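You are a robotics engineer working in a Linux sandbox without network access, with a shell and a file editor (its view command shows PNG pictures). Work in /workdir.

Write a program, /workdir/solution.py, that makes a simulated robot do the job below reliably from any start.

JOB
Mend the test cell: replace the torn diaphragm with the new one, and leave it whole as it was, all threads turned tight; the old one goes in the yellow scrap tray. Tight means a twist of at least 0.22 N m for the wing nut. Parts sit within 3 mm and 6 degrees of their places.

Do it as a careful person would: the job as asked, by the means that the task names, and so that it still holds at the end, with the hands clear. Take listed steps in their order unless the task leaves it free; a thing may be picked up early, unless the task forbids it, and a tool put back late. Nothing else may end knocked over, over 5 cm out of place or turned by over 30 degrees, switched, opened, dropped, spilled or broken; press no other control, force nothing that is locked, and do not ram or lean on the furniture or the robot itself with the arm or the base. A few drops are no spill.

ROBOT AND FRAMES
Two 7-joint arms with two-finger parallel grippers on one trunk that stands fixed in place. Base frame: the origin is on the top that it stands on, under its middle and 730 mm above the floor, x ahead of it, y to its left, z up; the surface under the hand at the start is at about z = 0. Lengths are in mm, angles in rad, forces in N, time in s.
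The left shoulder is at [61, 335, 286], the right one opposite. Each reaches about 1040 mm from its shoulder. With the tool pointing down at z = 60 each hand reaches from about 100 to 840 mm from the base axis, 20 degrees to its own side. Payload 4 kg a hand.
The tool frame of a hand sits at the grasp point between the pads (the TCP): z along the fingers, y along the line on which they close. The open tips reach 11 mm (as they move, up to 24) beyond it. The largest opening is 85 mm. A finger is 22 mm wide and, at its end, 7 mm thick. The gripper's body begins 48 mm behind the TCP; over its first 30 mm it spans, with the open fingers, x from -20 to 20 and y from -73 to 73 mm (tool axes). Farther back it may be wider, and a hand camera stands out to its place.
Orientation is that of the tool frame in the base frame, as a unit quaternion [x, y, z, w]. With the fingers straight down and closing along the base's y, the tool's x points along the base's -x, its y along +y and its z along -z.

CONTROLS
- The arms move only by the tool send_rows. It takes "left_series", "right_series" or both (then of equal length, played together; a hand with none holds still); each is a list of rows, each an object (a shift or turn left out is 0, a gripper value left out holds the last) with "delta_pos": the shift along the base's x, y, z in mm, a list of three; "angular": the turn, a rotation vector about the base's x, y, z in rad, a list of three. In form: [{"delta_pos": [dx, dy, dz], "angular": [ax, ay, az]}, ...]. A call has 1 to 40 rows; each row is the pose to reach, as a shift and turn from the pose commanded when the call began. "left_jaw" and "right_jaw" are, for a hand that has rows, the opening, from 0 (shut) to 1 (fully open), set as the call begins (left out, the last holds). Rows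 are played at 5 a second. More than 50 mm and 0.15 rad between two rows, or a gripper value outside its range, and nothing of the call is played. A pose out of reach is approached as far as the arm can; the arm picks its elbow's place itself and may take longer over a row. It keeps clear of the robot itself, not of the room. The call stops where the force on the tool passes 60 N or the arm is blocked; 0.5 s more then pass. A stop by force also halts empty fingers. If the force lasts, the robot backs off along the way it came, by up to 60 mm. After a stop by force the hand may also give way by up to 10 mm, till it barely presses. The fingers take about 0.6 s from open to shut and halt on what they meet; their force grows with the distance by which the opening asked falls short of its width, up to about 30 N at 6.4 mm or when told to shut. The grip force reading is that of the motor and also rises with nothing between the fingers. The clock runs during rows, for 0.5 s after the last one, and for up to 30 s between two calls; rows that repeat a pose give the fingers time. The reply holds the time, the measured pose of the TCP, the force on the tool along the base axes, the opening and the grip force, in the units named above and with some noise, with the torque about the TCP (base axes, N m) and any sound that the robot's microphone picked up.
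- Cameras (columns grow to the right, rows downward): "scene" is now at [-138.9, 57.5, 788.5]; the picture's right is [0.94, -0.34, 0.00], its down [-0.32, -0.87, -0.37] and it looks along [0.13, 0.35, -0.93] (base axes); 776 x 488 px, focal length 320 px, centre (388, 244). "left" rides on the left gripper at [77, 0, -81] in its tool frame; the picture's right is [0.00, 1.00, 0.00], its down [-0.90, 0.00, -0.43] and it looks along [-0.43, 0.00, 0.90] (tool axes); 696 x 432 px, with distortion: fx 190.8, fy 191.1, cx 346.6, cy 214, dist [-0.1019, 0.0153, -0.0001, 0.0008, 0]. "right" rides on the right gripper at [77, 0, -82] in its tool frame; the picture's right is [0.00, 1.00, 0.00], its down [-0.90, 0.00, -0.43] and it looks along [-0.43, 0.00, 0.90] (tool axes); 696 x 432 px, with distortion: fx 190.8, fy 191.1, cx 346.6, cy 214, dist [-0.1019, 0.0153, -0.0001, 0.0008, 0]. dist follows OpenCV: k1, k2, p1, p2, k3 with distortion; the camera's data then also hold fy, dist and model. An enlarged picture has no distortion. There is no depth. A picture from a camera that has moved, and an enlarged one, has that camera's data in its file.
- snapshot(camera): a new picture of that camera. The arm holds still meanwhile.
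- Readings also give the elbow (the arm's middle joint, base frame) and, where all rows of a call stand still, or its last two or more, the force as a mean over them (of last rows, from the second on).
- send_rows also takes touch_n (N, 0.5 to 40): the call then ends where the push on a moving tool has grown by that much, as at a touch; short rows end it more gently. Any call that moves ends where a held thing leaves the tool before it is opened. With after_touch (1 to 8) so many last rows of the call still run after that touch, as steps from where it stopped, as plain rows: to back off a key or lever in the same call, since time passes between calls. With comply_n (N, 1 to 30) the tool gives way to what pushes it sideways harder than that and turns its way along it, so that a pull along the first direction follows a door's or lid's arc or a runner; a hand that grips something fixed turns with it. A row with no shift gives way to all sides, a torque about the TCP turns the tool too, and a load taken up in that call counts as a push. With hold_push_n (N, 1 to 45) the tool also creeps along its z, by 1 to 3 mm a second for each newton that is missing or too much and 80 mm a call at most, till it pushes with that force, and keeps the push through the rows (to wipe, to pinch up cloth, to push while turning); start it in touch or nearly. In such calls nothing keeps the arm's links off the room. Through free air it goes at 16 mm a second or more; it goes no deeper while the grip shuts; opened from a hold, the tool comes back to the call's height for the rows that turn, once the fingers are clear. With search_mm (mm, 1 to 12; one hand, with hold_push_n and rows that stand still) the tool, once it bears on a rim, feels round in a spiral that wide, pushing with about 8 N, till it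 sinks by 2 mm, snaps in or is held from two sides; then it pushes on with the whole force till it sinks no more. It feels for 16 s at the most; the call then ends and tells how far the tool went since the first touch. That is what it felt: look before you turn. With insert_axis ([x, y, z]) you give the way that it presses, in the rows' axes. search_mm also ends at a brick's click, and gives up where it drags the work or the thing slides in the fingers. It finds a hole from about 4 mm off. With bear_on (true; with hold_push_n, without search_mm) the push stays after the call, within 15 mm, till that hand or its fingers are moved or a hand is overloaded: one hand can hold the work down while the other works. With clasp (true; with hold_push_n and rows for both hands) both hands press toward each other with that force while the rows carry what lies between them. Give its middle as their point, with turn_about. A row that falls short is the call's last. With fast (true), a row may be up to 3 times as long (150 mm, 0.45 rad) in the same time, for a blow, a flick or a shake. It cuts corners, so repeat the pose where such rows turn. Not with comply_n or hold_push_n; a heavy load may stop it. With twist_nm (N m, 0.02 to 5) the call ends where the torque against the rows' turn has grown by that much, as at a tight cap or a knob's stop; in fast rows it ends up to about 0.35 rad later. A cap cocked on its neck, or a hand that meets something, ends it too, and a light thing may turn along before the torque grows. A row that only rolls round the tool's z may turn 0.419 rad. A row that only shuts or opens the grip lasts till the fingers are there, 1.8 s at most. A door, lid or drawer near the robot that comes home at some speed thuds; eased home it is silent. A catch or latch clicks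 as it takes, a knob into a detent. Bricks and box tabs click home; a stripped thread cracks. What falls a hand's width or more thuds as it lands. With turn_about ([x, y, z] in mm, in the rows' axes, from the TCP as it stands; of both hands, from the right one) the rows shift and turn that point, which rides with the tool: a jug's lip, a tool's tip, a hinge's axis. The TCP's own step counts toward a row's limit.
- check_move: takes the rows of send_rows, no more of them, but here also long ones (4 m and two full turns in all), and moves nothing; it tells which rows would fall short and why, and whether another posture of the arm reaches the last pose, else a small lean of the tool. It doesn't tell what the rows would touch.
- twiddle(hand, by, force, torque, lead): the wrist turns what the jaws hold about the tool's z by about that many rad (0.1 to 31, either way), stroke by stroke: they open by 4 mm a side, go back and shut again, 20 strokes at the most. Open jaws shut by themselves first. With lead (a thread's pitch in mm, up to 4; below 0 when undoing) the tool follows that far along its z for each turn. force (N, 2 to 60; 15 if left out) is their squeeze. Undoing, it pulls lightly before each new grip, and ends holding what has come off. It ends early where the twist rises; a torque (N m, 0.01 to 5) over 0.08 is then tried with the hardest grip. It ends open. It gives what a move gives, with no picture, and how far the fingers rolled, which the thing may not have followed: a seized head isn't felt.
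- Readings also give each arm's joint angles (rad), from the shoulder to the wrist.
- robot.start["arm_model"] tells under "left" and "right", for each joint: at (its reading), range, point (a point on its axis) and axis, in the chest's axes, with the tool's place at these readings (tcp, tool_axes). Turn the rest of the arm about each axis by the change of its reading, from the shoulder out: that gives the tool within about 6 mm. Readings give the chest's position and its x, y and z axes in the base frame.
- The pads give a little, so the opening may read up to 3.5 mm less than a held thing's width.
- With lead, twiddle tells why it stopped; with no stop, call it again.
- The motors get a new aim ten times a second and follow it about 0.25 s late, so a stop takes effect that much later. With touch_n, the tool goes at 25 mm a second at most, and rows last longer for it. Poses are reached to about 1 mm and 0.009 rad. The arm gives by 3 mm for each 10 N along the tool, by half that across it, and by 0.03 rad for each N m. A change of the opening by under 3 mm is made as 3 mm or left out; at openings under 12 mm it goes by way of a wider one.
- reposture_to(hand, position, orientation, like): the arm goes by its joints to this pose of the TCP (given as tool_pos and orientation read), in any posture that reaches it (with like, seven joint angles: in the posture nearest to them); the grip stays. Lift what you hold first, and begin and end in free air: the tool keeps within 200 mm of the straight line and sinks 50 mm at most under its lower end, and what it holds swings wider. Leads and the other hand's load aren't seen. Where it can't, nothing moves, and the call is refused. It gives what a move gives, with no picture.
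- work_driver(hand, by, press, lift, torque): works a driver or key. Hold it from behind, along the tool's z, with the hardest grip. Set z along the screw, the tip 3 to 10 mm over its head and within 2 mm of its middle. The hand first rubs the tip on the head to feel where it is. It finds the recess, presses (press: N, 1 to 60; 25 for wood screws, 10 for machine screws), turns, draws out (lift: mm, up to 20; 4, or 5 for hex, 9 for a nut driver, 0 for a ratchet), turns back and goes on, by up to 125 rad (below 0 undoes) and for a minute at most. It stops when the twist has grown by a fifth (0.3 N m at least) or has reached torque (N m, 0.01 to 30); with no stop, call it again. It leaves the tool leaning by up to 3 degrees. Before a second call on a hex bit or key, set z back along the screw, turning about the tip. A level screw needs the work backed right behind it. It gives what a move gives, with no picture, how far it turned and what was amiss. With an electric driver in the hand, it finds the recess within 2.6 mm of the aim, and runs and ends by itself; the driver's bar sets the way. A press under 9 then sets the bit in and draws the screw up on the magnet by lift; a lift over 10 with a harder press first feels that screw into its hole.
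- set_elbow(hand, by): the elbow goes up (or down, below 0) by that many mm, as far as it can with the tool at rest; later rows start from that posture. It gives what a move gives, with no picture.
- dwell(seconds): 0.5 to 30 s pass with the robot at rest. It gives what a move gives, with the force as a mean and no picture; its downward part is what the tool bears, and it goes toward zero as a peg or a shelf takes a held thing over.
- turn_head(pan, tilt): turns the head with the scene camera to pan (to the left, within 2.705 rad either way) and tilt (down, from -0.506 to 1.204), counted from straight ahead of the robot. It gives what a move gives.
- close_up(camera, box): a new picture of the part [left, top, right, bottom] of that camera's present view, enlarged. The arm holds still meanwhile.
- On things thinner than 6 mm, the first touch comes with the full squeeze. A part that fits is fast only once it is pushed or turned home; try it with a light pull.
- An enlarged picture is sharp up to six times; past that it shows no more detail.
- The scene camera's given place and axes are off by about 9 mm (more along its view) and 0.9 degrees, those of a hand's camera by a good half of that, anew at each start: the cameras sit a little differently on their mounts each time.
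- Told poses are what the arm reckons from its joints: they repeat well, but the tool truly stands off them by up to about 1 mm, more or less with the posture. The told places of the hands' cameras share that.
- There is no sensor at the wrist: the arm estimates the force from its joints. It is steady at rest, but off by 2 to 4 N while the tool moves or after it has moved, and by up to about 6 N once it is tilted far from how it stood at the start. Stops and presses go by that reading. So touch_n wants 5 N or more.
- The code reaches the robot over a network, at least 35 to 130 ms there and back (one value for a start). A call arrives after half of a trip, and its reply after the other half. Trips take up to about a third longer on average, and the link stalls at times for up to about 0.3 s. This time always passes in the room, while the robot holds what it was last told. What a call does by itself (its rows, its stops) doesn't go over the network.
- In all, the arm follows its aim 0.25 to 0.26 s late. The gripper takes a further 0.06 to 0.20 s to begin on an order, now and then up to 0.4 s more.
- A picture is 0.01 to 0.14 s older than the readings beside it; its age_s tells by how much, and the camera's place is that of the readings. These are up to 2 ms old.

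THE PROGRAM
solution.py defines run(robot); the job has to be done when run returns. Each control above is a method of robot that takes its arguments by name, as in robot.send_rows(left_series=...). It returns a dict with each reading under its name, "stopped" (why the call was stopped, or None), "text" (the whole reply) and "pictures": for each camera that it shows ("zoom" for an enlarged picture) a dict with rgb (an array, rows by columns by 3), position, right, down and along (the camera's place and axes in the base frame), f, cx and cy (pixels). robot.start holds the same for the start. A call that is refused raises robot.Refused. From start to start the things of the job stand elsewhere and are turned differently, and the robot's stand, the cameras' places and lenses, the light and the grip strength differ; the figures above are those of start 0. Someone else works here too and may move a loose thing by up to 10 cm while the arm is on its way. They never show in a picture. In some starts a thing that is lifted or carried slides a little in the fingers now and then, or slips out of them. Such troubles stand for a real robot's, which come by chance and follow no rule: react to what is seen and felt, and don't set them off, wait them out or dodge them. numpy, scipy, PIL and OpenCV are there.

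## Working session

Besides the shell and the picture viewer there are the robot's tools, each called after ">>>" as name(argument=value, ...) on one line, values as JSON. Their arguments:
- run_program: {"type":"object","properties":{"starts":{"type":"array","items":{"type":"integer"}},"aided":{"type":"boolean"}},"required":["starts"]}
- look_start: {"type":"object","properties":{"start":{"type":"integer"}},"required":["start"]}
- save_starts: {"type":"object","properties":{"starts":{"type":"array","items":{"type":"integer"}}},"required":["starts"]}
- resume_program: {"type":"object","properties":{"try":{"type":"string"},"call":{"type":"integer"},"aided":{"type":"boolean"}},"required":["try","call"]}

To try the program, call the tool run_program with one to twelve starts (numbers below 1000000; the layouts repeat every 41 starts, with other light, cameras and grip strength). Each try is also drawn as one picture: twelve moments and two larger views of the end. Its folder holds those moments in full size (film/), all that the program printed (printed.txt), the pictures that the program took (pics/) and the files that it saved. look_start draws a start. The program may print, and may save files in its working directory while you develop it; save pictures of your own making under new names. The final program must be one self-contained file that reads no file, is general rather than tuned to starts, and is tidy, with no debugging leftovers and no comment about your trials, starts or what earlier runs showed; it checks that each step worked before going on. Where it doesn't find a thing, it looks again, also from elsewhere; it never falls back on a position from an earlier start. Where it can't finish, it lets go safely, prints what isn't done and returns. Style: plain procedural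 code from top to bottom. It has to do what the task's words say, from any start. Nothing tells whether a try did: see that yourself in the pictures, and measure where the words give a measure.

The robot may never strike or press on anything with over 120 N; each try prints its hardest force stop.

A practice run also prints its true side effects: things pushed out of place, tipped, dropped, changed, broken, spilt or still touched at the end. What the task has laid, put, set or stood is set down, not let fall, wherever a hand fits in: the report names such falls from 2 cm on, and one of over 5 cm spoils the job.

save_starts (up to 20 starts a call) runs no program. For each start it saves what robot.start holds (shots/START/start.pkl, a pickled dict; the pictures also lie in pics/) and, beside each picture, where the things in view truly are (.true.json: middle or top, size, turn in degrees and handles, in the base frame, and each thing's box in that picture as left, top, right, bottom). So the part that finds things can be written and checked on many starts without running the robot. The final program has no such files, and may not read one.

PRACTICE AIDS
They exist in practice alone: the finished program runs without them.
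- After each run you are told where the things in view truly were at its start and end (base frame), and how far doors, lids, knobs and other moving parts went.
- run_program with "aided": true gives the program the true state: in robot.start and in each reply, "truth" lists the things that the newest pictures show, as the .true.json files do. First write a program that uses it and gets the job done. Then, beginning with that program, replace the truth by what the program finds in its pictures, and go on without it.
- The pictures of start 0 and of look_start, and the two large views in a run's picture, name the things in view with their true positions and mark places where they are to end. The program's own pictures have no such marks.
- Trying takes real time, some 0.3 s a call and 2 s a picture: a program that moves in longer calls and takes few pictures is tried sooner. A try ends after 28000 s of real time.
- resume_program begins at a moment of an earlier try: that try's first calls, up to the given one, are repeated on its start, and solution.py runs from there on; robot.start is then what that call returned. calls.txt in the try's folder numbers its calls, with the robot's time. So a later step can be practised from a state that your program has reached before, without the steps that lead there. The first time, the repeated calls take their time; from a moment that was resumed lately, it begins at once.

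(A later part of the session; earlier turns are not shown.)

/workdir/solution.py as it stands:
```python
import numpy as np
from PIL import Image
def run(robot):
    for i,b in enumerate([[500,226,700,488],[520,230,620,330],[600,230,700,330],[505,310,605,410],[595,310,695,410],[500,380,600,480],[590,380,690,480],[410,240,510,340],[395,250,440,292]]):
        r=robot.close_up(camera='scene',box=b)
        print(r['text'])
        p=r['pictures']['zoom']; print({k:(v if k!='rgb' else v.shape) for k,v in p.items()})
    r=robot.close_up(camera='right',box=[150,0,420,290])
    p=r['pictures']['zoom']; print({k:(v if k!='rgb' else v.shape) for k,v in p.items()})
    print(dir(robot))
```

>>> run_program(starts=[0], aided=true)

```text
start 0: the program ran to its end; ended at 1 s after 10 calls; force stops 0; side effects: none; picture: runs/005_start0/film.png
truly, at the start (base frame, mm): new diaphragm middle [5.0, 247.0, 10.0], turned 50.0 degrees; clamp ring middle [85.0, 156.0, 46.0], turned -135.0 degrees; cell cover middle [85.0, 156.0, 72.0], turned -135.0 degrees; wing nut middle [133.0, 204.0, 75.0], turned -135.0 degrees; wing nut middle [37.0, 107.0, 75.0], turned -135.0 degrees; yellow scrap tray top [251.0, 279.0, 4.0], turned -135.0 degrees; leaflet middle [270.0, -27.0, 133.0], turned -131.0 degrees; air hose middle [388.0, 516.0, 3.0]; hose plug middle [471.0, 567.0, 8.0], turned -32.0 degrees; hose plug middle [440.0, 598.0, 8.0], turned 103.0 degrees; air hose middle [318.0, 586.0, 3.0]; hose plug middle [400.0, 638.0, 8.0], turned -19.0 degrees; hose plug middle [369.0, 669.0, 8.0], turned 122.0 degrees; scrap tray middle [251.0, 279.0, 14.0], turned -135.0 degrees
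truly, at the end (base frame, mm): new diaphragm middle [5.0, 247.0, 10.0], turned 50.0 degrees; clamp ring middle [85.0, 156.0, 46.0], turned -135.0 degrees; cell cover middle [85.0, 156.0, 72.0], turned -135.0 degrees; wing nut middle [133.0, 204.0, 75.0], turned -135.0 degrees; wing nut middle [37.0, 107.0, 75.0], turned -135.0 degrees; yellow scrap tray top [251.0, 279.0, 4.0], turned -135.0 degrees; leaflet middle [270.0, -27.0, 133.0], turned -131.0 degrees; air hose middle [388.0, 516.0, 3.0]; hose plug middle [471.0, 567.0, 8.0], turned -32.0 degrees; hose plug middle [440.0, 598.0, 8.0], turned 103.0 degrees; air hose middle [318.0, 586.0, 3.0]; hose plug middle [400.0, 638.0, 8.0], turned -19.0 degrees; hose plug middle [369.0, 669.0, 8.0], turned 122.0 degrees; scrap tray middle [251.0, 279.0, 14.0], turned -135.0 degrees
{'position': array([-138.9,   57.5,  788.5]), 'right': array([ 0.9391, -0.3437,  0.    ]), 'down': array([-0.3193, -0.8724, -0.3701]), 'along': array([ 0.1272,  0.3476, -0.929 ]), 'f': 1560.5, 'cx': -427.0, 'cy': -322.1, 'age_s': 0.027, 'rgb': (488, 776, 3)}
4.88 times; it has an f, cx and cy of its own
{'position': array([-138.9,   57.5,  788.5]), 'right': array([ 0.9391, -0.3437,  0.    ]), 'down': array([-0.3193, -0.8724, -0.3701]), 'along': array([ 0.1272,  0.3476, -0.929 ]), 'f': 1560.5, 'cx': -866.2, 'cy': -322.1, 'age_s': 0.04, 'rgb': (488, 776, 3)}
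4.88 times; it has an f, cx and cy of its own
{'position': array([-138.9,   57.5,  788.5]), 'right': array([ 0.9391, -0.3437,  0.    ]), 'down': array([-0.3193, -0.8724, -0.3701]), 'along': array([ 0.1272,  0.3476, -0.929 ]), 'f': 1560.5, 'cx': -402.6, 'cy': -663.7, 'age_s': 0.03, 'rgb': (488, 776, 3)}
4.88 times; it has an f, cx and cy of its own
{'position': array([-138.9,   57.5,  788.5]), 'right': array([ 0.9391, -0.3437,  0.    ]), 'down': array([-0.3193, -0.8724, -0.3701]), 'along': array([ 0.1272,  0.3476, -0.929 ]), 'f': 1560.5, 'cx': -841.8, 'cy': -663.7, 'age_s': 0.02, 'rgb': (488, 776, 3)}
4.88 times; it has an f, cx and cy of its own
{'position': array([-138.9,   57.5,  788.5]), 'right': array([ 0.9391, -0.3437,  0.    ]), 'down': array([-0.3193, -0.8724, -0.3701]), 'along': array([ 0.1272,  0.3476, -0.929 ]), 'f': 1560.5, 'cx': 36.6, 'cy': 19.5, 'age_s': 0.033, 'rgb': (488, 776, 3)}
11.62 times; it has an f, cx and cy of its own
{'position': array([-138.9,   57.5,  788.5]), 'right': array([ 0.9391, -0.3437,  0.    ]), 'down': array([-0.3193, -0.8724, -0.3701]), 'along': array([ 0.1272,  0.3476, -0.929 ]), 'f': 3715.5, 'cx': 45.2, 'cy': -69.7, 'age_s': 0.023, 'rgb': (488, 776, 3)}
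{'position': array([296.4,  43.3, 402.9]), 'right': array([-9.e-04,  1.e+00,  2.e-04]), 'down': array([9.024e-01, 7.000e-04, 4.310e-01]), 'along': array([ 4.310e-01,  6.000e-04, -9.024e-01]), 'f': 240.4, 'cx': 444.4, 'cy': 324.8, 'age_s': 0.017, 'rgb': (434, 696, 3)}
['Refused', '__class__', '__delattr__', '__dict__', '__dir__', '__doc__', '__eq__', '__firstlineno__', '__format__', '__ge__', '__getattr__', '__getattribute__', '__getstate__', '__gt__', '__hash__', '__init__', '__init_subclass__', '__le__', '__lt__', '__module__', '__ne__', '__new__', '__reduce__', '__reduce_ex__', '__repr__', '__setattr__', '__sizeof__', '__static_attributes__', '__str__', '__subclasshook__', '__weakref__', '_answer', '_n', 'start']
```

```bash
cd /workdir; ls -R runs/005_start0 | head -60; cat runs/005_start0/calls.txt; head -c 1500 runs/005_start0/printed.txt; python3 - <<'E'
import json,pickle,glob,numpy as np,sys,os
for s in sorted(int(x) for x in os.listdir('shots')):
    if not os.path.exists(f'shots/{s}/start.pkl'): continue
    d=pickle.load(open(f'shots/{s}/start.pkl','rb'))
    T={}
    for c in ['scene','left','right']:
        for t in json.load(open(f'shots/{s}/pics/000_{c}.true.json'))['things']:
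            T.setdefault(t['name'],t)
    def f(n):
        if n not in T: return n+' none'
        t=T[n]; return f"{n[:4]}({t['centre'][0]:.0f},{t['centre'][1]:.0f},{t['yaw']:.0f})"
    print(s,f('cell cover'),f('new diaphragm'),f('scrap tray'),f('leaflet'),'L',np.round(d['left_tool_pos']),'R',np.round(d['right_tool_pos']), [n for n in T if n not in ('cell cover','new diaphragm','scrap tray','leaflet','wing nut','clamp ring','yellow scrap tray','air hose','hose plug')] if s in (7,) else '')
E
```

```text
runs/005_start0:
calls.txt
film
film.png
pics
printed.txt
solution.py

runs/005_start0/film:
00_0s.png
01_0s.png
02_0s.png
03_0s.png
04_0s.png
05_0s.png
06_1s.png
07_1s.png
08_1s.png
09_1s.png
10_1s.png
11_1s.png

runs/005_start0/pics:
000_left.json
000_left.png
000_right.json
000_right.png
000_scene.json
000_scene.png
001_zoom.json
001_zoom.png
002_zoom.json
002_zoom.png
003_zoom.json
003_zoom.png
004_zoom.json
004_zoom.png
005_zoom.json
005_zoom.png
006_zoom.json
006_zoom.png
007_zoom.json
007_zoom.png
008_zoom.json
008_zoom.png
009_zoom.json
009_zoom.png
010_zoom.json
010_zoom.png
1 0.1 s close_up
2 0.2 s close_up
3 0.3 s close_up
4 0.4 s close_up
5 0.5 s close_up
6 0.5 s close_up
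7 0.6 s close_up
8 0.7 s close_up
9 0.8 s close_up
10 0.9 s close_up
1.86 times; it has an f, cx and cy of its own
{'position': array([-138.9,   57.5,  788.5]), 'right': array([ 0.9391, -0.3437,  0.    ]), 'down': array([-0.3193, -0.8724, -0.3701]), 'along': array([ 0.1272,  0.3476, -0.929 ]), 'f': 595.6, 'cx': 53.3, 'cy': 33.5, 'age_s': 0.037, 'rgb': (488, 776, 3)}
4.88 times; it has an f, cx and cy of its own
{'position': array([-138.9,   57.5,  788.5]), 'right': array([ 0.9391, -0.3437,  0.    ]), 'down': array([-0.3193, -0.8724, -0.3701]), 'along': array([ 0.1272,  0.3476, -0.929 ]), 'f': 1560.5, 'cx': -500.2, 'cy': 68.3, 'age_s': 0.017, 'rgb': (488, 776, 3)}
4.88 times; it has an f, cx and cy of its own
{'position': array([-138.9,   57.5,  788.5]), 'right': array([ 0.9391, -0.3437,  0.    ]), 'down': array([-0.3193, -0.8724, -0.3701]), 'along': array([ 0.1272,  0.3476, -0.929 ]), 'f': 1560.5, 'cx': -890.6, 'cy': 68.3, 'age_s': 0.017, 'rgb': (488, 776, 3)}
4.88 times; it has an f, cx and cy of its own
{'position': array([-138.9,   57.5,  788.5]), 'right': array([ 0.9391, -0.3437,  0.    ]), 'down': array([-0.3193, -0.8724, -0.3701]), 'along': array([ 0.1272,  0.3476, -0.929 ]), 'f': 1560.5, 'cx': -427.0, 'cy': -322.1, 'age_s': 0.027, 'rgb': (488, 776, 3)}
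4.88 times; it has an f, cx and cy of its own
{'position': array([-138.9,   57.5,  788.5]), 'right': array([ 0.9391, -0.3437,  0.    ]), 'down': array([-0.3193, -0.8724, -0.3701]), 'along': array([ 0.1272,  0.3476, -0.929 ]), 'f': 1560.5, 'cx': -866.2, 'cy': -322.1, 'age_s': 0.04, 'rgb': 0 cell(85,156,-135) new (5,247,50) scra(251,279,-135) leaf(270,-27,-131) L [428. 446. 276.] R [373.  44. 320.] 
1 cell(226,226,-135) new (81,86,-63) scra(392,350,-135) leaf(418,64,-127) L [352. 487. 371.] R [370.  69. 285.] 
2 cell(226,226,-135) new (55,141,129) scra(392,350,-135) leaf(423,62,-128) L [370. 542. 357.] R [376.  10. 271.] 
3 cell(156,156,-135) new (284,144,14) scra(322,279,-135) leaf(417,44,-139) L [361. 506. 343.] R [376.  21. 303.] 
4 cell(156,156,-135) new (41,211,-75) scra(322,279,-135) leaf(431,50,-143) L [412. 492. 335.] R [376.  14. 317.] 
5 cell(226,226,-135) new (36,215,-146) scra(392,350,-135) leaf(459,63,-126) L [430. 617. 272.] R [376.  27. 355.] 
6 cell(156,156,-135) new (9,142,51) scra(322,279,-135) leaf(338,-31,-139) L [341. 526. 369.] R [369.  74. 303.] 
7 cell(339,-481,-45) new (323,-608,-28) scra(216,-315,-45) leaf(560,-266,-51) L [454. -75. 376.] R [ 384. -451.  319.] []
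8 cell(226,226,-135) new (85,103,98) scra(392,350,-135) leaf(454,57,-138) L [349. 520. 350.] R [370.  70. 328.] 
9 cell(226,226,-135) new (85,93,174) scra(392,350,-135) leaf(419,21,-131) L [351. 475. 360.] R [376.   2. 361.] 
10 cell(156,226,-135) new (260,175,179) scra(322,350,-135) leaf(346,4,-140) L [390. 492. 306.] R [376.  12. 333.] 
11 cell(226,226,-135) new (132,73,-72) scra(392,350,-135) leaf(479,84,-139) L [394. 470. 348.] R [452.  85. 271.] 
12 cell(156,226,-135) new (267,179,-4) scra(322,350,-135) leaf(391,77,-136) L [435. 451. 374.] R [370.  67. 353.] 
13 cell(226,226,-135) new (36,136,-79) scra(392,350,-135) leaf(396,19,-128) L [376. 502. 351.] R [376.   4. 339.] 
14 cell(226,226,-135) new (41,132,50) scra(392,350,-135) leaf(496,110,-140) L [440. 507. 299.] R [374.  38. 289.] 
15 cell(226,226,-135) new (68,78,-91) scra(392,350,-135) leaf(510,149,-139) L [436. 456. 350.] R [372.  57. 246.] 
16 cell(339,-481,-45) new (239,-525,-57) scra(216,-315,-45) leaf(506,-257,-48) L [370. -70. 371.] R [ 378. -477.  319.] 
17 cell(156,226,-135) new (287,210,18) scra(322,350,-135) leaf(336,6,-127) L [463. 506. 278.] R [376.  19. 354.] 
18 cell(226,226,-135) new (46,163,98) scra(324,359,-45) leaf(416,16,-125) L [419. 496. 309.] R [374.  49. 338.] 
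19 cell(226,226,-135) new (79,93,-33) scra(392,350,-135) leaf(508,119,-123) L [403. 480. 369.] R [376.   4. 300.] 
20 cell(156,156,-135) new (8,208,115) scra(322,279,-135) leaf(350,15,-129) L [436. 450. 312.] R [375.  31. 376.] 
21 cell(226,226,-135) new (133,71,-174) scra(392,350,-135) leaf(493,99,-150) L [419. 642. 319.] R [371.  59. 246.] 
22 cell(226,226,-135) new (60,89,-154) scra(392,350,-135) leaf(478,56,-145) L [397. 588. 362.] R [374.  37. 294.] 
23 cell(156,226,-135) new (89,58,39) scra(322,350,-135) leaf(392,83,-122) L [347. 514. 376.] R [375.  12. 297.] 
24 cell(226,226,-135) new (98,94,-70) scra(392,350,-135) leaf(423,70,-136) L [426. 460. 321.] R [376.  18. 368.] 
25 cell(226,226,-135) new (88,118,134) scra(392,350,-135) leaf(485,126,-131) L [451. 581. 281.] R [375.  22. 279.] 
27 cell(156,226,-135) new (22,121,68) scra(283,332,137) leaf(445,119,-141) L [394. 592. 293.] R [374.  39. 316.] 
28 cell(226,226,-135) new (65,145,-120) scra(392,350,-135) leaf(488,94,-140) L [439. 456. 272.] R [452.  83. 276.] 
29 cell(156,156,-135) new (31,178,30) scra(322,279,-135) leaf(367,38,-128) L [414. 458. 301.] R [375.  33. 283.] 
30 cell(156,156,-135) new (65,213,64) scra(322,279,-135) leaf(385,-4,-143) L [430. 554. 364.] R [374.  39. 289.] 
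31 cell(226,226,-135) new (50,101,-8) scra(392,350,-135) leaf(448,49,-133) L [372. 468. 324.] R [376.   8. 348.] 
32 cell(226,226,-135) new (77,87,-133) scra(392,350,-135) leaf(474,74,-134) L [464. 477. 322.] R [376.   7. 347.] 
33 cell(226,226,-135) new (129,70,105) scra(392,350,-135) leaf(498,79,-133) L [393. 496. 327.] R [370.  69. 273.] 
34 cell(226,226,-135) new (46,217,61) scra(392,350,-135) leaf(462,131,-134) L [472. 533. 337.] R [376.   5. 358.] 
35 cell(191,262,-135) new (52,167,-95) scra(357,385,-135) leaf(414,57,-137) L [384. 532. 352.] R [373.  47. 246.] 
36 cell(191,262,-135) new (277,227,-81) scra(357,385,-135) leaf(401,93,-143) L [382. 584. 331.] R [375.  24. 292.] 
37 cell(156,156,-135) new (33,161,-173) scra(322,279,-135) leaf(401,6,-138) L [434. 450. 356.] R [375.  25. 273.] 
38 cell(156,226,-135) new (43,216,87) scra(322,350,-135) leaf(351,22,-125) L [392. 588. 376.] R [372.  50. 329.] 
39 cell(339,-481,-45) new (258,-544,-113) scra(216,-315,-45) leaf(415,-206,-47) L [459. -25. 376.] R [ 412. -463.  320.] 
40 cell(156,226,-135) new (4,154,36) scra(322,350,-135) leaf(383,110,-126) L [417. 447. 345.] R [372.  55. 352.] 
41 cell(85,156,-135) new (5,247,50) scra(251,279,-135) leaf(270,-27,-131) L [480. 498. 336.] R [374.  37. 350.] 
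42 cell(226,226,-135) new (81,86,-63) scra(392,350,-135) leaf(418,64,-127) L [341. 486. 356.] R [374.  40. 332.] 
48 cell(339,-481,-45) new (323,-608,-28) scrap tray none leaf(560,-266,-51) L [543. -29. 289.] R [ 416. -634.  292.] 
```

```bash
cd /workdir; python3 -c "
from PIL import Image
ims=[Image.open(f'runs/005_start0/pics/{i:03d}_zoom.png').rotate(90,expand=True) for i in range(2,8)]
W=Image.new('RGB',(488*3,776*2))
for i,im in enumerate(ims): W.paste(im,(488*(i//2),776*(1-i%2)))
W.save('pics/m.png')
"
```

```text
(no output)
```

View /workdir/pics/m.png

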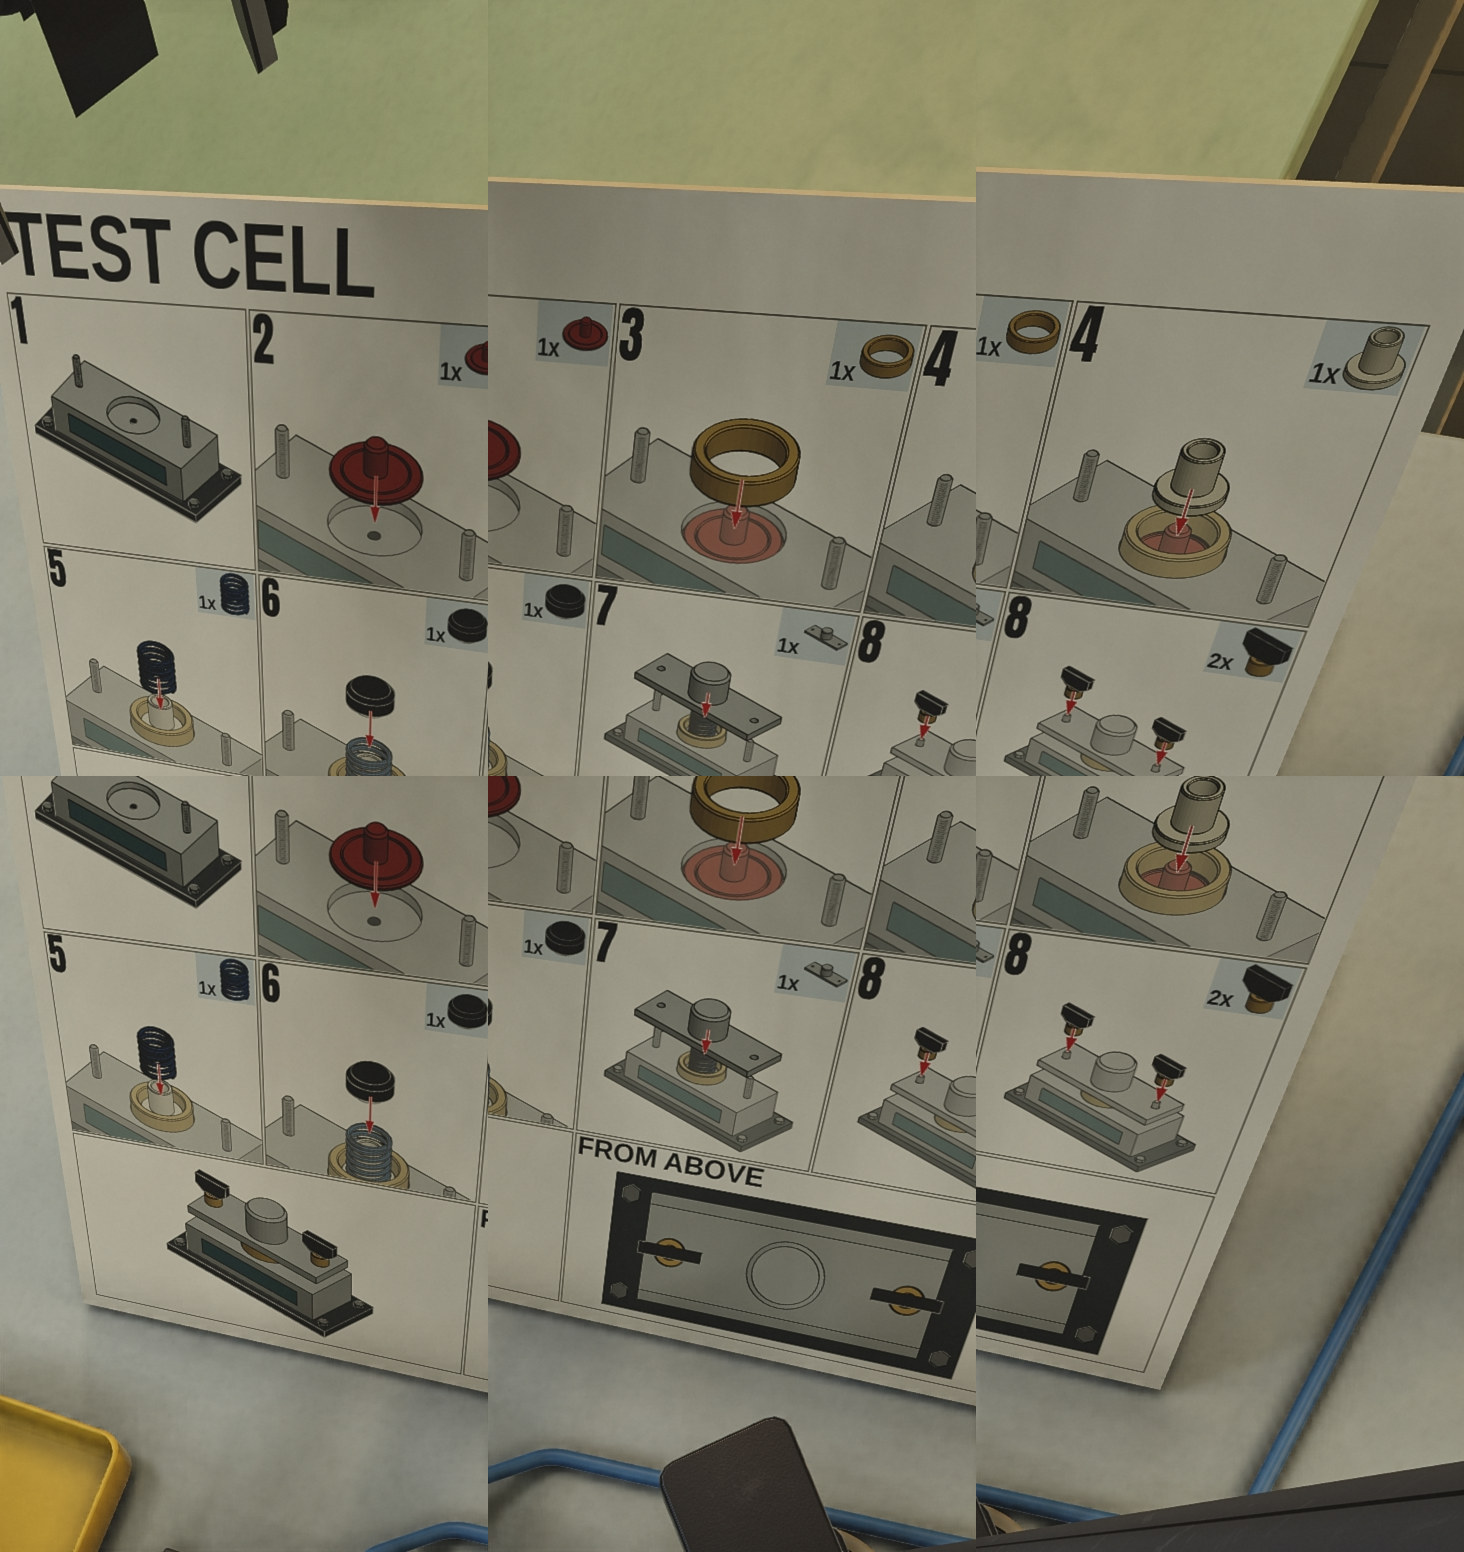

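View /workdir/runs/005_start0/pics/008_zoom.png

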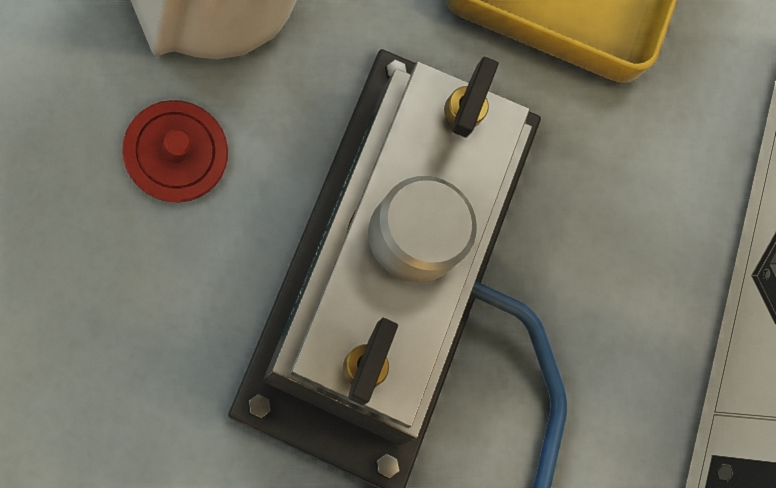

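```bash
mkdir -p /workdir/dev; cd /workdir; cat > dev/lib0.py <<'E'
import numpy as np, cv2, math, pickle
from scipy.spatial.transform import Rotation as Rot
np.set_printoptions(precision=2,suppress=True,linewidth=160)
S={}
def init(robot,hand='right'):
    S['robot']=robot; S['hand']=hand; S['r']=robot.start; S['n']=0
def call(name,**k):
    r=getattr(S['robot'],name)(**k); S['n']+=1
    if S['hand']+'_tool_pos' in r: S['r']=r
    return r
def pos(): return np.array(S['r'][S['hand']+'_tool_pos'],float)
def ori(): return Rot.from_quat(S['r'][S['hand']+'_orientation'])
def rd(k): return S['r'][S['hand']+'_'+k]
def down(az):
    c,s=math.cos(az),math.sin(az)
    return Rot.from_matrix(np.array([[c,s,0],[s,-c,0],[0,0,-1.]]).T)
def azim():
    x=ori().as_matrix()[:,0]; return math.atan2(x[1],x[0])
def rows_to(p,R=None,step=30,astep=0.14,rv=None):
    d=np.array(p,float)-pos()
    if rv is None: rv=np.zeros(3) if R is None else (R*ori().inv()).as_rotvec()
    n=int(max(1,math.ceil(np.linalg.norm(d)/step),math.ceil(np.linalg.norm(rv)/astep)))
    return [dict(delta_pos=(d*i/n).tolist(),angular=(np.array(rv)*i/n).tolist()) for i in range(1,n+1)]
def send(rows,jaw=None,**k):
    k[S['hand']+'_series']=rows
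    if jaw is not None: k[S['hand']+'_jaw']=float(jaw)/85
    return call('send_rows',**k)
def move(p,R=None,jaw=None,step=30,hold=1,**k):
    rows=rows_to(p,R,step)
    rows+= [rows[-1]]*hold
    r=send(rows[:40],jaw,**k)
    if r['stopped']: print('STOP',r['stopped'])
    return r
def grip(w,n=4):
    return send([dict(delta_pos=[0,0,0])]*n,w)
def show(tag=''):
    print(S['n'],tag,'t',S['r'].get('time'),'p',pos(),'az %.1f'%math.degrees(azim()),'F',rd('wrist_force'),'T',rd('ft_torque'),'open',rd('opening'),rd('grasp_force'),'j',rd('joint angles'),S['r'].get('stopped'), [l for l in S['r']['text'].split('\n') if not l.startswith(('left_','right_','chest','head','time'))])
def truth(r,names=None):
    for t in r.get('truth',[]):
        if 'hose' in t['name'] or 'tray' in t['name'] or 'leaf' in t['name']: continue
        if names is None or t['name'] in names: print('   ',{k:v for k,v in t.items() if k!='box'})
def project(pic,P):
    P=np.atleast_2d(P)-pic['position']
    x=P@pic['right']/(P@pic['along']); y=P@pic['down']/(P@pic['along'])
    if 'dist' in pic:
        k1,k2,p1,p2,k3=pic['dist']; r2=x*x+y*y; g=1+k1*r2+k2*r2*r2+k3*r2**3
        x,y=x*g+2*p1*x*y+p2*(r2+2*x*x),y*g+p1*(r2+2*y*y)+2*p2*x*y
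    return np.c_[pic['cx']+pic['f']*x,pic['cy']+pic.get('fy',pic['f'])*y]
def zoom(P,half):
    h=S['hand']; p0=S['robot'].start['pictures'][h] if h in S['robot'].start.get('pictures',{}) else None
    M=ori().as_matrix()
    pic=dict(position=pos()+M@[77,0,-82],right=M@[0,1,0],down=M@[-.9025,0,-.431],along=M@[-.431,0,.9025],f=190.8,cx=346.6,cy=214,dist=[-.1019,.0153,0,0,0])
    u,v=project(pic,P)[0]; w=half*190.8/((np.array(P)-pic['position'])@pic['along'])
    return call('close_up',camera=h,box=[max(0,u-w),max(0,v-w),min(696,u+w),min(432,v+w)])
E
cat > dev/mk.sh <<'E'
#!/bin/bash
cat /workdir/dev/lib0.py $1 > /workdir/solution.py
E
chmod +x dev/mk.sh
cat > dev/e1.py <<'E'
def run(robot):
    init(robot)
    print(type(robot.start['truth']))
    c=np.array([226.3,226.3,0])
    move(pos()+[0,0,80]); show()
    A=math.radians
    move([300,200,365],down(A(135))); show()
    move([226,226,250],down(A(45))); show()
    r=call('snapshot',camera='scene'); 
    r=call('snapshot',camera='right'); truth(r); print(r.keys())
    move(c+[-54,-54,170]); show()
    r=call('snapshot',camera='right')
    r=zoom(c+[0,0,60],70); truth(r)
    move(c+[0,0,170]); 
    r=zoom(c+[48,48,70],30)
    move(c+[0,0,170],down(A(-45)));show()
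    move(c+[20,-20,130]); show()
    r=call('snapshot',camera='right')
    r=zoom(c+[0,0,60],60)
    r=call('snapshot',camera='scene'); 
E
dev/mk.sh dev/e1.py
```

```text
(no output)
```

>>> run_program(starts=[1], aided=true)

```text
start 1: the program ran to its end; ended at 15 s after 15 calls; force stops 0; side effects: none; picture: runs/006_start1/film.png
truly, at the start (base frame, mm): new diaphragm middle [81.0, 86.0, 10.0], turned -63.0 degrees; clamp ring middle [226.0, 226.0, 46.0], turned -135.0 degrees; cell cover middle [226.0, 226.0, 72.0], turned -135.0 degrees; wing nut middle [274.0, 274.0, 75.0], turned -135.0 degrees; wing nut middle [178.0, 178.0, 75.0], turned -135.0 degrees; yellow scrap tray top [392.0, 350.0, 4.0], turned -135.0 degrees; leaflet middle [418.0, 64.0, 133.0], turned -127.0 degrees; scrap tray middle [392.0, 350.0, 14.0], turned -135.0 degrees; air hose middle [459.0, 657.0, 3.0]; air hose middle [530.0, 587.0, 3.0]
truly, at the end (base frame, mm): new diaphragm middle [81.0, 86.0, 10.0], turned -63.0 degrees; clamp ring middle [226.0, 226.0, 46.0], turned -135.0 degrees; cell cover middle [226.0, 226.0, 72.0], turned -135.0 degrees; wing nut middle [274.0, 274.0, 75.0], turned -135.0 degrees; wing nut middle [178.0, 178.0, 75.0], turned -135.0 degrees; yellow scrap tray top [392.0, 350.0, 4.0], turned -135.0 degrees; leaflet middle [418.0, 64.0, 133.0], turned -127.0 degrees; scrap tray middle [392.0, 350.0, 14.0], turned -135.0 degrees; air hose middle [459.0, 657.0, 3.0]; air hose middle [530.0, 587.0, 3.0]; blanking plug middle [-55.0, -89.0, 12.0], turned -146.0 degrees; stud cap middle [-102.0, -42.0, 12.0], turned -133.0 degrees
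.445, -0.302] None ["right joints allow a turn about the tool's z of: [3.142, -3.84]"]
    {'name': 'new diaphragm', 'centre': [81.0, 86.0, 10.0], 'size': [55.0, 55.0, 19.0], 'yaw': -63.0, 'tilt': 0, 'foot_top_z': [0.0, 19.0]}
    {'name': 'cell cover', 'centre': [226.0, 226.0, 72.0], 'size': [166.0, 58.0, 38.0], 'yaw': -135.0, 'tilt': 0, 'foot_top_z': [53.0, 91.0]}
    {'name': 'wing nut', 'centre': [274.0, 274.0, 75.0], 'size': [38.0, 19.0, 28.0], 'yaw': -135.0, 'tilt': 0, 'foot_top_z': [61.0, 89.0]}
    {'name': 'wing nut', 'centre': [178.0, 178.0, 75.0], 'size': [38.0, 19.0, 28.0], 'yaw': -135.0, 'tilt': 0, 'foot_top_z': [61.0, 89.0]}
dict_keys(['stopped', 'text', 'taken', 'truth', 'pictures'])
6  t 8.4 p [172.3 171.9 169.8] az 45.3 F [-0.8, 0.2, 1.7] T [0.06, -0.02, 0.17] open 85.1 0.0 j [1.613, 0.625, 0.44, 1.485, -0.286, 1.094, -0.325] None ["right joints allow a turn about the tool's z of: [2.443, -4.363]"]
    {'name': 'new diaphragm', 'centre': [81.0, 86.0, 10.0], 'size': [55.0, 55.0, 19.0], 'yaw': -63.0, 'tilt': 0, 'foot_top_z': [0.0, 19.0]}
    {'name': 'cell cover', 'centre': [226.0, 226.0, 72.0], 'size': [166.0, 58.0, 38.0], 'yaw': -135.0, 'tilt': 0, 'foot_top_z': [53.0, 91.0]}
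    {'name': 'wing nut', 'centre': [274.0, 274.0, 75.0], 'size': [38.0, 19.0, 28.0], 'yaw': -135.0, 'tilt': 0, 'foot_top_z': [61.0, 89.0]}
    {'name': 'wing nut', 'centre': [178.0, 178.0, 75.0], 'size': [38.0, 19.0, 28.0], 'yaw': -135.0, 'tilt': 0, 'foot_top_z': [61.0, 89.0]}
    {'name': 'stud cap', 'centre': [-102.0, -42.0, 12.0], 'size': [20.0, 20.0, 24.0], 'yaw': -133.0, 'tilt': 0, 'foot_top_z': [0.0, 24.0]}
    {'name': 'stud cap', 'centre': [-148.0, 4.0, 12.0], 'size': [20.0, 20.0, 24.0], 'yaw': -125.0, 'tilt': 0, 'foot_top_z': [0.0, 24.0]}
    {'name': 'cable grommet', 'centre': [-194.0, 51.0, 15.0], 'size': [30.0, 30.0, 29.0], 'yaw': -127.0, 'tilt': 0, 'foot_top_z': [0.0, 29.0]}
    {'name': 'square bung', 'centre': [-150.0, -90.0, 9.0], 'size': [27.0, 27.0, 18.0], 'yaw': -125.0, 'tilt': 0, 'foot_top_z': [0.0, 18.0]}
11  t 13.2 p [226.  226.5 170. ] az -45.0 F [-0.9, 0.2, -1.0] T [0.02, -0.16, 0.16] open 85.1 0.1 j [1.656, 0.845, 0.798, 1.204, -0.583, 1.319, -1.682] None ["right joints allow a turn about the tool's z of: [1.571, -5.585]"]
12  t 14.4 p [246.3 205.3 130.2] az -45.0 F [-1.8, -0.3, 3.3] T [-0.11, -0.16, 0.11] open 85.1 0.1 j [1.635, 0.864, 0.798, 1.323, -0.62, 1.208, -1.587] None ["right joints allow a turn about the tool's z of: [1.745, -5.76]"]
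```

```bash
cd /workdir; cat > dev/mont.py <<'E'
import sys,glob
from PIL import Image
out=sys.argv[1]; cols=int(sys.argv[2]); sc=float(sys.argv[3]); fs=sys.argv[4:]
ims=[Image.open(f).convert('RGB') for f in fs]
w=int(696*sc); h=int(434*sc)
W=Image.new('RGB',(w*cols,h*((len(ims)+cols-1)//cols)))
from PIL import ImageDraw
for i,im in enumerate(ims):
    k=min(w/im.width,h/im.height); im=im.resize((int(im.width*k),int(im.height*k)),Image.LANCZOS)
    ImageDraw.Draw(im).text((2,2),'/'.join(fs[i].split('/')[-3:]).replace('/pics','').replace('.png',''),fill=(255,255,0))
    W.paste(im,(w*(i%cols),h*(i//cols)))
W.save(out)
E
ls runs/006_start1/pics/*.png; head -4 runs/006_start1/printed.txt; python3 dev/mont.py pics/m.png 2 1 $(ls runs/006_start1/pics/*.png | tail -n +4)
```

```text
runs/006_start1/pics/000_left.png
runs/006_start1/pics/000_right.png
runs/006_start1/pics/000_scene.png
runs/006_start1/pics/005_scene.png
runs/006_start1/pics/006_right.png
runs/006_start1/pics/008_right.png
runs/006_start1/pics/009_zoom.png
runs/006_start1/pics/011_zoom.png
runs/006_start1/pics/015_right.png
runs/006_start1/pics/016_zoom.png
runs/006_start1/pics/017_scene.png
<class 'list'>
1  t 1.4 p [369.6  69.3 365.3] az 180.0 F [-1.5, -0.4, 2.5] T [0.01, -0.09, -0.11] open 85.1 0.0 j [0.911, 0.471, 0.005, 1.054, -0.002, 1.614, 2.234] None ["right joints allow a turn about the tool's z of: [5.934, -0.873]"]
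2  t 3.4 p [299.8 200.3 364.3] az 134.8 F [-0.3, 0.0, 1.5] T [0.01, 0.01, 0.03] open 85.1 0.2 j [1.187, 0.709, 0.126, 0.642, -0.08, 1.791, 1.244] None ["right joints allow a turn about the tool's z of: [4.538, -1.92]"]
3  t 6.6 p [226.5 226.  250.4] az 45.2 F [-1.0, -1.2, 2.3] T [0.18, -0.01, 0.22] open 85.1 0.1 j [1.492, 0.716, 0.466, 1.042, -0.302, 1.445, -0.302] None ["right joints allow a turn about the tool's z of: [3.142, -3.84]"]
```

View /workdir/pics/m.png

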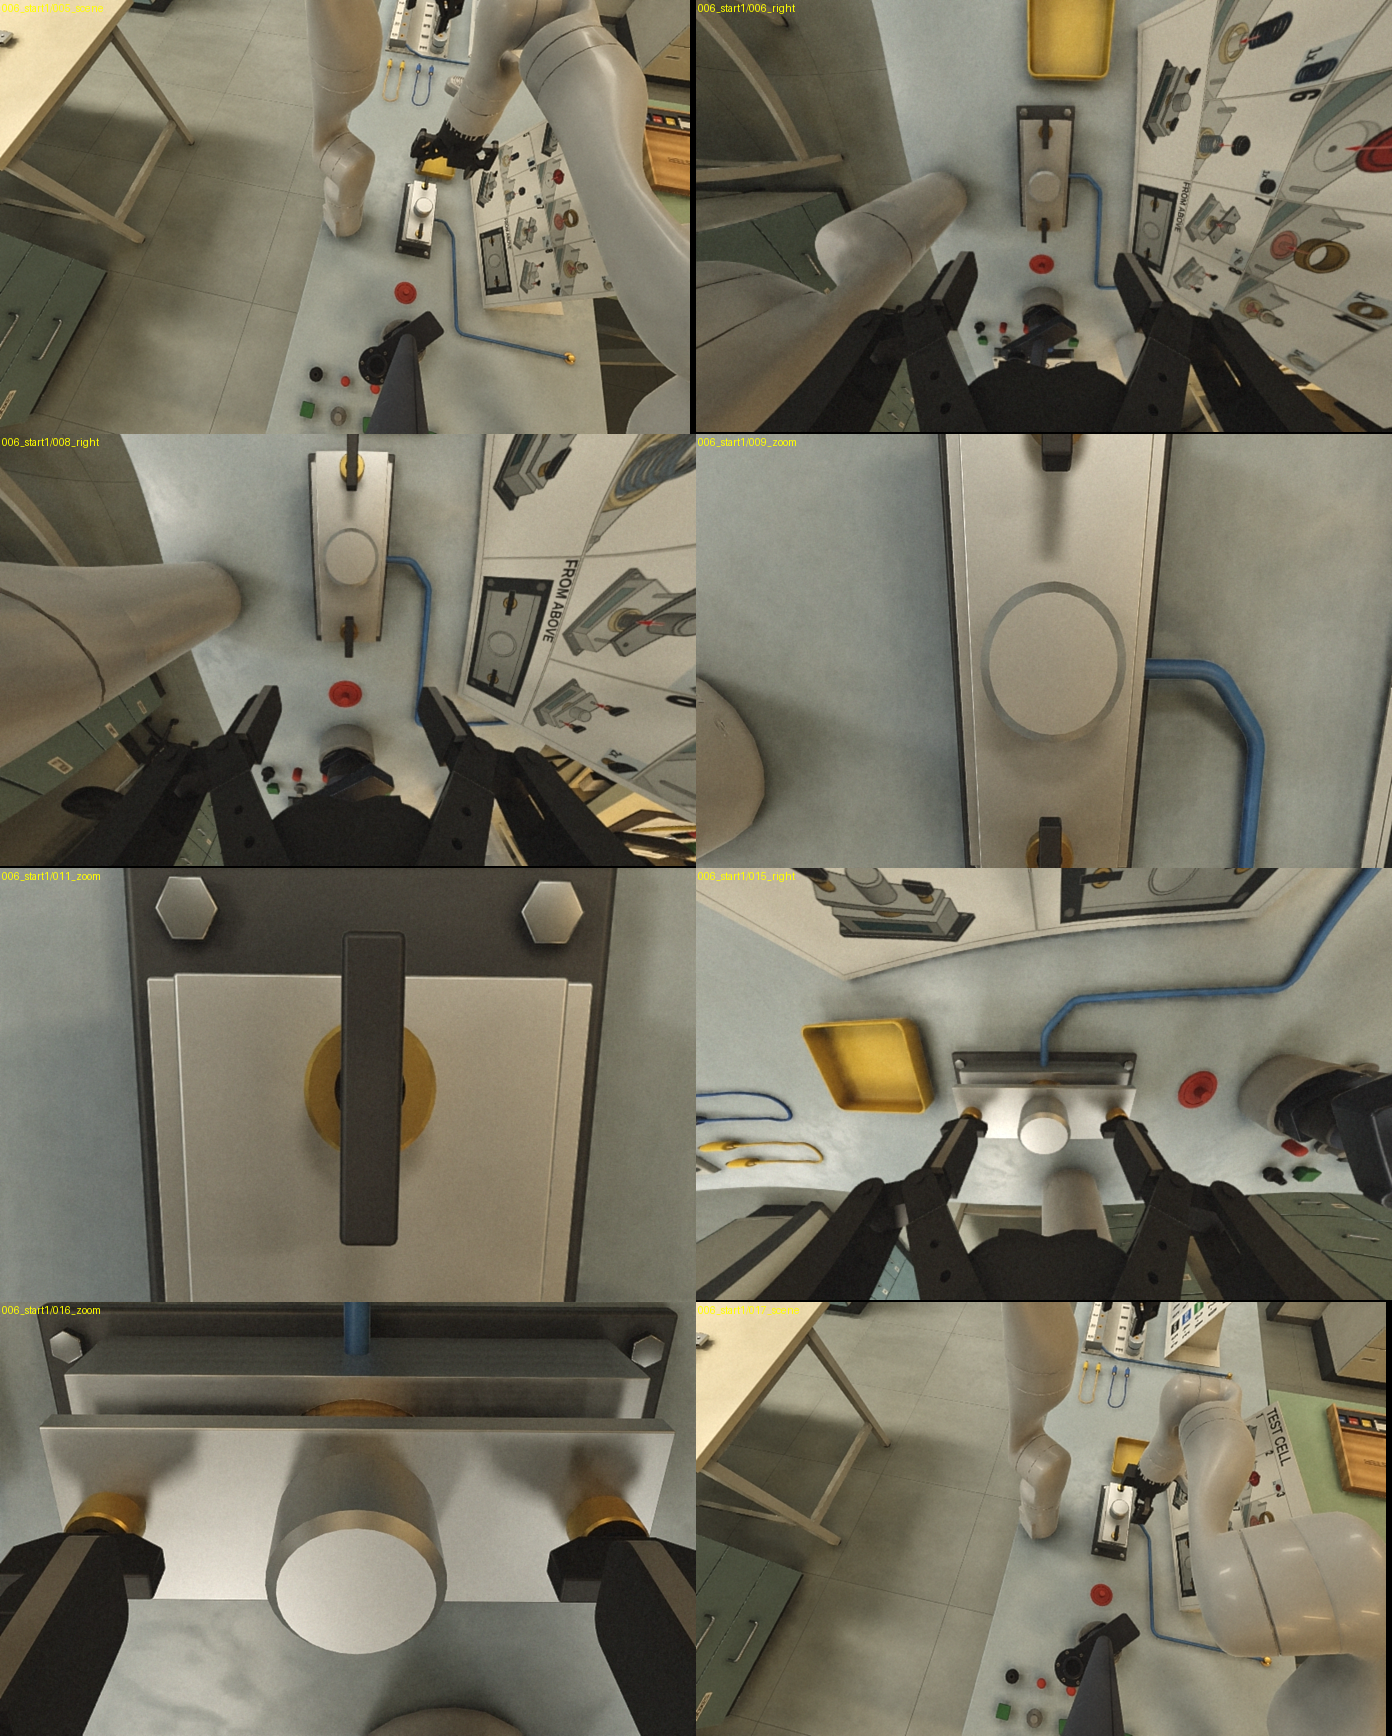

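```bash
cd /workdir; cat >> dev/lib0.py <<'E'
A=math.radians
def turn(a,dz=0,step=0.4,hold=1,jaw=None,**k):
    n=int(math.ceil(abs(a)/step))
    rows=[dict(delta_pos=[0,0,dz*i/n],angular=[0,0,a*i/n]) for i in range(1,n+1)]
    return send(rows+[rows[-1]]*hold,jaw,**k)
def short(tag=''):
    print(S['n'],tag,'t',S['r'].get('time'),'p',pos(),'az %.1f'%math.degrees(azim()),'F',rd('wrist_force'),'T',rd('ft_torque'),'o',rd('opening'),rd('grasp_force'),S['r'].get('stopped') or '', [l for l in S['r']['text'].split('\n') if not l.startswith(('left_','right','chest','head','time'))] or '')
E
cat > dev/e2.py <<'E'
def run(robot):
    init(robot)
    c=np.array([226.3,226.3,0]); u=np.array([1,1,0])/2**.5
    move(pos()+[0,0,80])
    move([300,200,365],down(A(135)))
    move([226,226,250],down(A(45)))
    n=c-68*u
    move(n+[0,0,130],down(A(-45+90)),jaw=50); short()
    move(n+[0,0,99],down(A(45))); short()
    r=grip(0); short('grip'); print(r.keys()); truth(r,['wing nut'])
    r=zoom(n+[0,0,80],35)
    for i in range(6):
        r=turn(0.05,hold=2); short('turn')
    r=turn(np.pi/2-0.3,0.3,hold=2); short('turn');
    r=call('snapshot',camera='right'); truth(r,['wing nut','cell cover'])
    for k in range(10):
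        grip(55); z=pos()[2]
        turn(-np.pi); 
        grip(0); short('grip')
        turn(np.pi,dz=1.0,hold=2); short('turn')
        r=zoom(n+[0,0,70],30); truth(r,['wing nut','cell cover'])
E
dev/mk.sh dev/e2.py
```

```text
(no output)
```

>>> run_program(starts=[1], aided=true)

```text
start 1: the program ran to its end; ended at 124 s after 65 calls; force stops 0; side effects: tc nut1 is still touched; picture: runs/007_start1/film.png
truly, at the start (base frame, mm): new diaphragm middle [81.0, 86.0, 10.0], turned -63.0 degrees; clamp ring middle [226.0, 226.0, 46.0], turned -135.0 degrees; cell cover middle [226.0, 226.0, 72.0], turned -135.0 degrees; wing nut middle [274.0, 274.0, 75.0], turned -135.0 degrees; wing nut middle [178.0, 178.0, 75.0], turned -135.0 degrees; yellow scrap tray top [392.0, 350.0, 4.0], turned -135.0 degrees; leaflet middle [418.0, 64.0, 133.0], turned -127.0 degrees; scrap tray middle [392.0, 350.0, 14.0], turned -135.0 degrees; air hose middle [459.0, 657.0, 3.0]; air hose middle [530.0, 587.0, 3.0]
truly, at the end (base frame, mm): new diaphragm middle [81.0, 86.0, 10.0], turned -63.0 degrees; clamp ring middle [226.0, 226.0, 46.0], turned -135.0 degrees; cell cover middle [226.0, 226.0, 72.0], turned -135.0 degrees; wing nut middle [274.0, 274.0, 75.0], turned -135.0 degrees; wing nut middle [178.0, 178.0, 81.0], turned -45.0 degrees; yellow scrap tray top [392.0, 350.0, 4.0], turned -135.0 degrees; leaflet middle [418.0, 64.0, 133.0], turned -127.0 degrees; scrap tray middle [392.0, 350.0, 14.0], turned -135.0 degrees; stud cap middle [-102.0, -42.0, 12.0], turned -133.0 degrees; stud cap middle [-148.0, 4.0, 12.0], turned -125.0 degrees; cable grommet middle [-194.0, 51.0, 15.0], turned -127.0 degrees; air hose middle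 [459.0, 657.0, 3.0]; air hose middle [530.0, 587.0, 3.0]; square bung middle [-150.0, -90.0, 9.0], turned -125.0 degrees; blanking plug middle [-196.0, -42.0, 12.0], turned -138.0 degrees
5.0, 93.0]}
48 grip t 90.2 p [178.4 177.9 105.3] az -45.0 F [0.3, -2.6, 0.8] T [0.01, 0.16, 0.15] o 7.9 34.6  
49 turn t 93.3 p [177.8 178.5 105.9] az 135.1 F [-2.1, 0.2, 1.2] T [-0.04, 0.08, 0.19] o 7.9 34.3  
    {'name': 'cell cover', 'centre': [226.0, 226.0, 72.0], 'size': [166.0, 58.0, 38.0], 'yaw': -135.0, 'tilt': 0, 'foot_top_z': [53.0, 91.0]}
    {'name': 'wing nut', 'centre': [274.0, 274.0, 75.0], 'size': [38.0, 19.0, 28.0], 'yaw': -135.0, 'tilt': 0, 'foot_top_z': [61.0, 89.0]}
    {'name': 'wing nut', 'centre': [178.0, 178.0, 80.0], 'size': [38.0, 19.0, 28.0], 'yaw': 135.0, 'tilt': 0, 'foot_top_z': [66.0, 94.0]}
53 grip t 100.3 p [177.8 178.6 106.3] az -45.0 F [0.6, 1.5, 0.7] T [-0.08, 0.06, 0.03] o 7.9 34.3  
54 turn t 103.5 p [178.7 177.9 107. ] az 135.4 F [-4.5, 0.2, -0.6] T [-0.16, -0.25, 0.24] o 7.9 34.6  
    {'name': 'cell cover', 'centre': [226.0, 226.0, 72.0], 'size': [166.0, 58.0, 38.0], 'yaw': -135.0, 'tilt': 0, 'foot_top_z': [53.0, 91.0]}
    {'name': 'wing nut', 'centre': [274.0, 274.0, 75.0], 'size': [38.0, 19.0, 28.0], 'yaw': -135.0, 'tilt': 0, 'foot_top_z': [61.0, 89.0]}
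    {'name': 'wing nut', 'centre': [178.0, 178.0, 80.0], 'size': [38.0, 19.0, 28.0], 'yaw': -45.0, 'tilt': 0, 'foot_top_z': [66.0, 94.0]}
58 grip t 110.3 p [178.3 178.2 106.8] az -44.8 F [-1.7, 0.1, 0.9] T [-0.26, -0.06, 0.29] o 7.9 34.7  
59 turn t 113.5 p [178.5 178.1 107.3] az 135.5 F [-5.1, 0.7, -1.7] T [-0.16, -0.19, 0.06] o 7.9 34.8  
    {'name': 'cell cover', 'centre': [226.0, 226.0, 72.0], 'size': [166.0, 58.0, 38.0], 'yaw': -135.0, 'tilt': 0, 'foot_top_z': [53.0, 91.0]}
    {'name': 'wing nut', 'centre': [274.0, 274.0, 75.0], 'size': [38.0, 19.0, 28.0], 'yaw': -135.0, 'tilt': 0, 'foot_top_z': [61.0, 89.0]}
    {'name': 'wing nut', 'centre': [178.0, 178.0, 81.0], 'size': [38.0, 19.0, 28.0], 'yaw': 135.0, 'tilt': 0, 'foot_top_z': [67.0, 95.0]}
63 grip t 120.5 p [178.4 178.1 108.3] az -45.0 F [-0.3, 1.1, 0.1] T [-0.28, -0.1, 0.02] o 7.9 34.6  
64 turn t 123.6 p [178.1 178.4 109. ] az 135.5 F [-4.3, -0.1, -2.5] T [0.04, -0.27, -0.04] o 7.9 34.4  
    {'name': 'cell cover', 'centre': [226.0, 226.0, 72.0], 'size': [166.0, 58.0, 38.0], 'yaw': -135.0, 'tilt': 0, 'foot_top_z': [53.0, 91.0]}
    {'name': 'wing nut', 'centre': [274.0, 274.0, 75.0], 'size': [38.0, 19.0, 28.0], 'yaw': -135.0, 'tilt': 0, 'foot_top_z': [61.0, 89.0]}
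    {'name': 'wing nut', 'centre': [178.0, 178.0, 81.0], 'size': [38.0, 19.0, 28.0], 'yaw': -45.0, 'tilt': 0, 'foot_top_z': [67.0, 96.0]}
```

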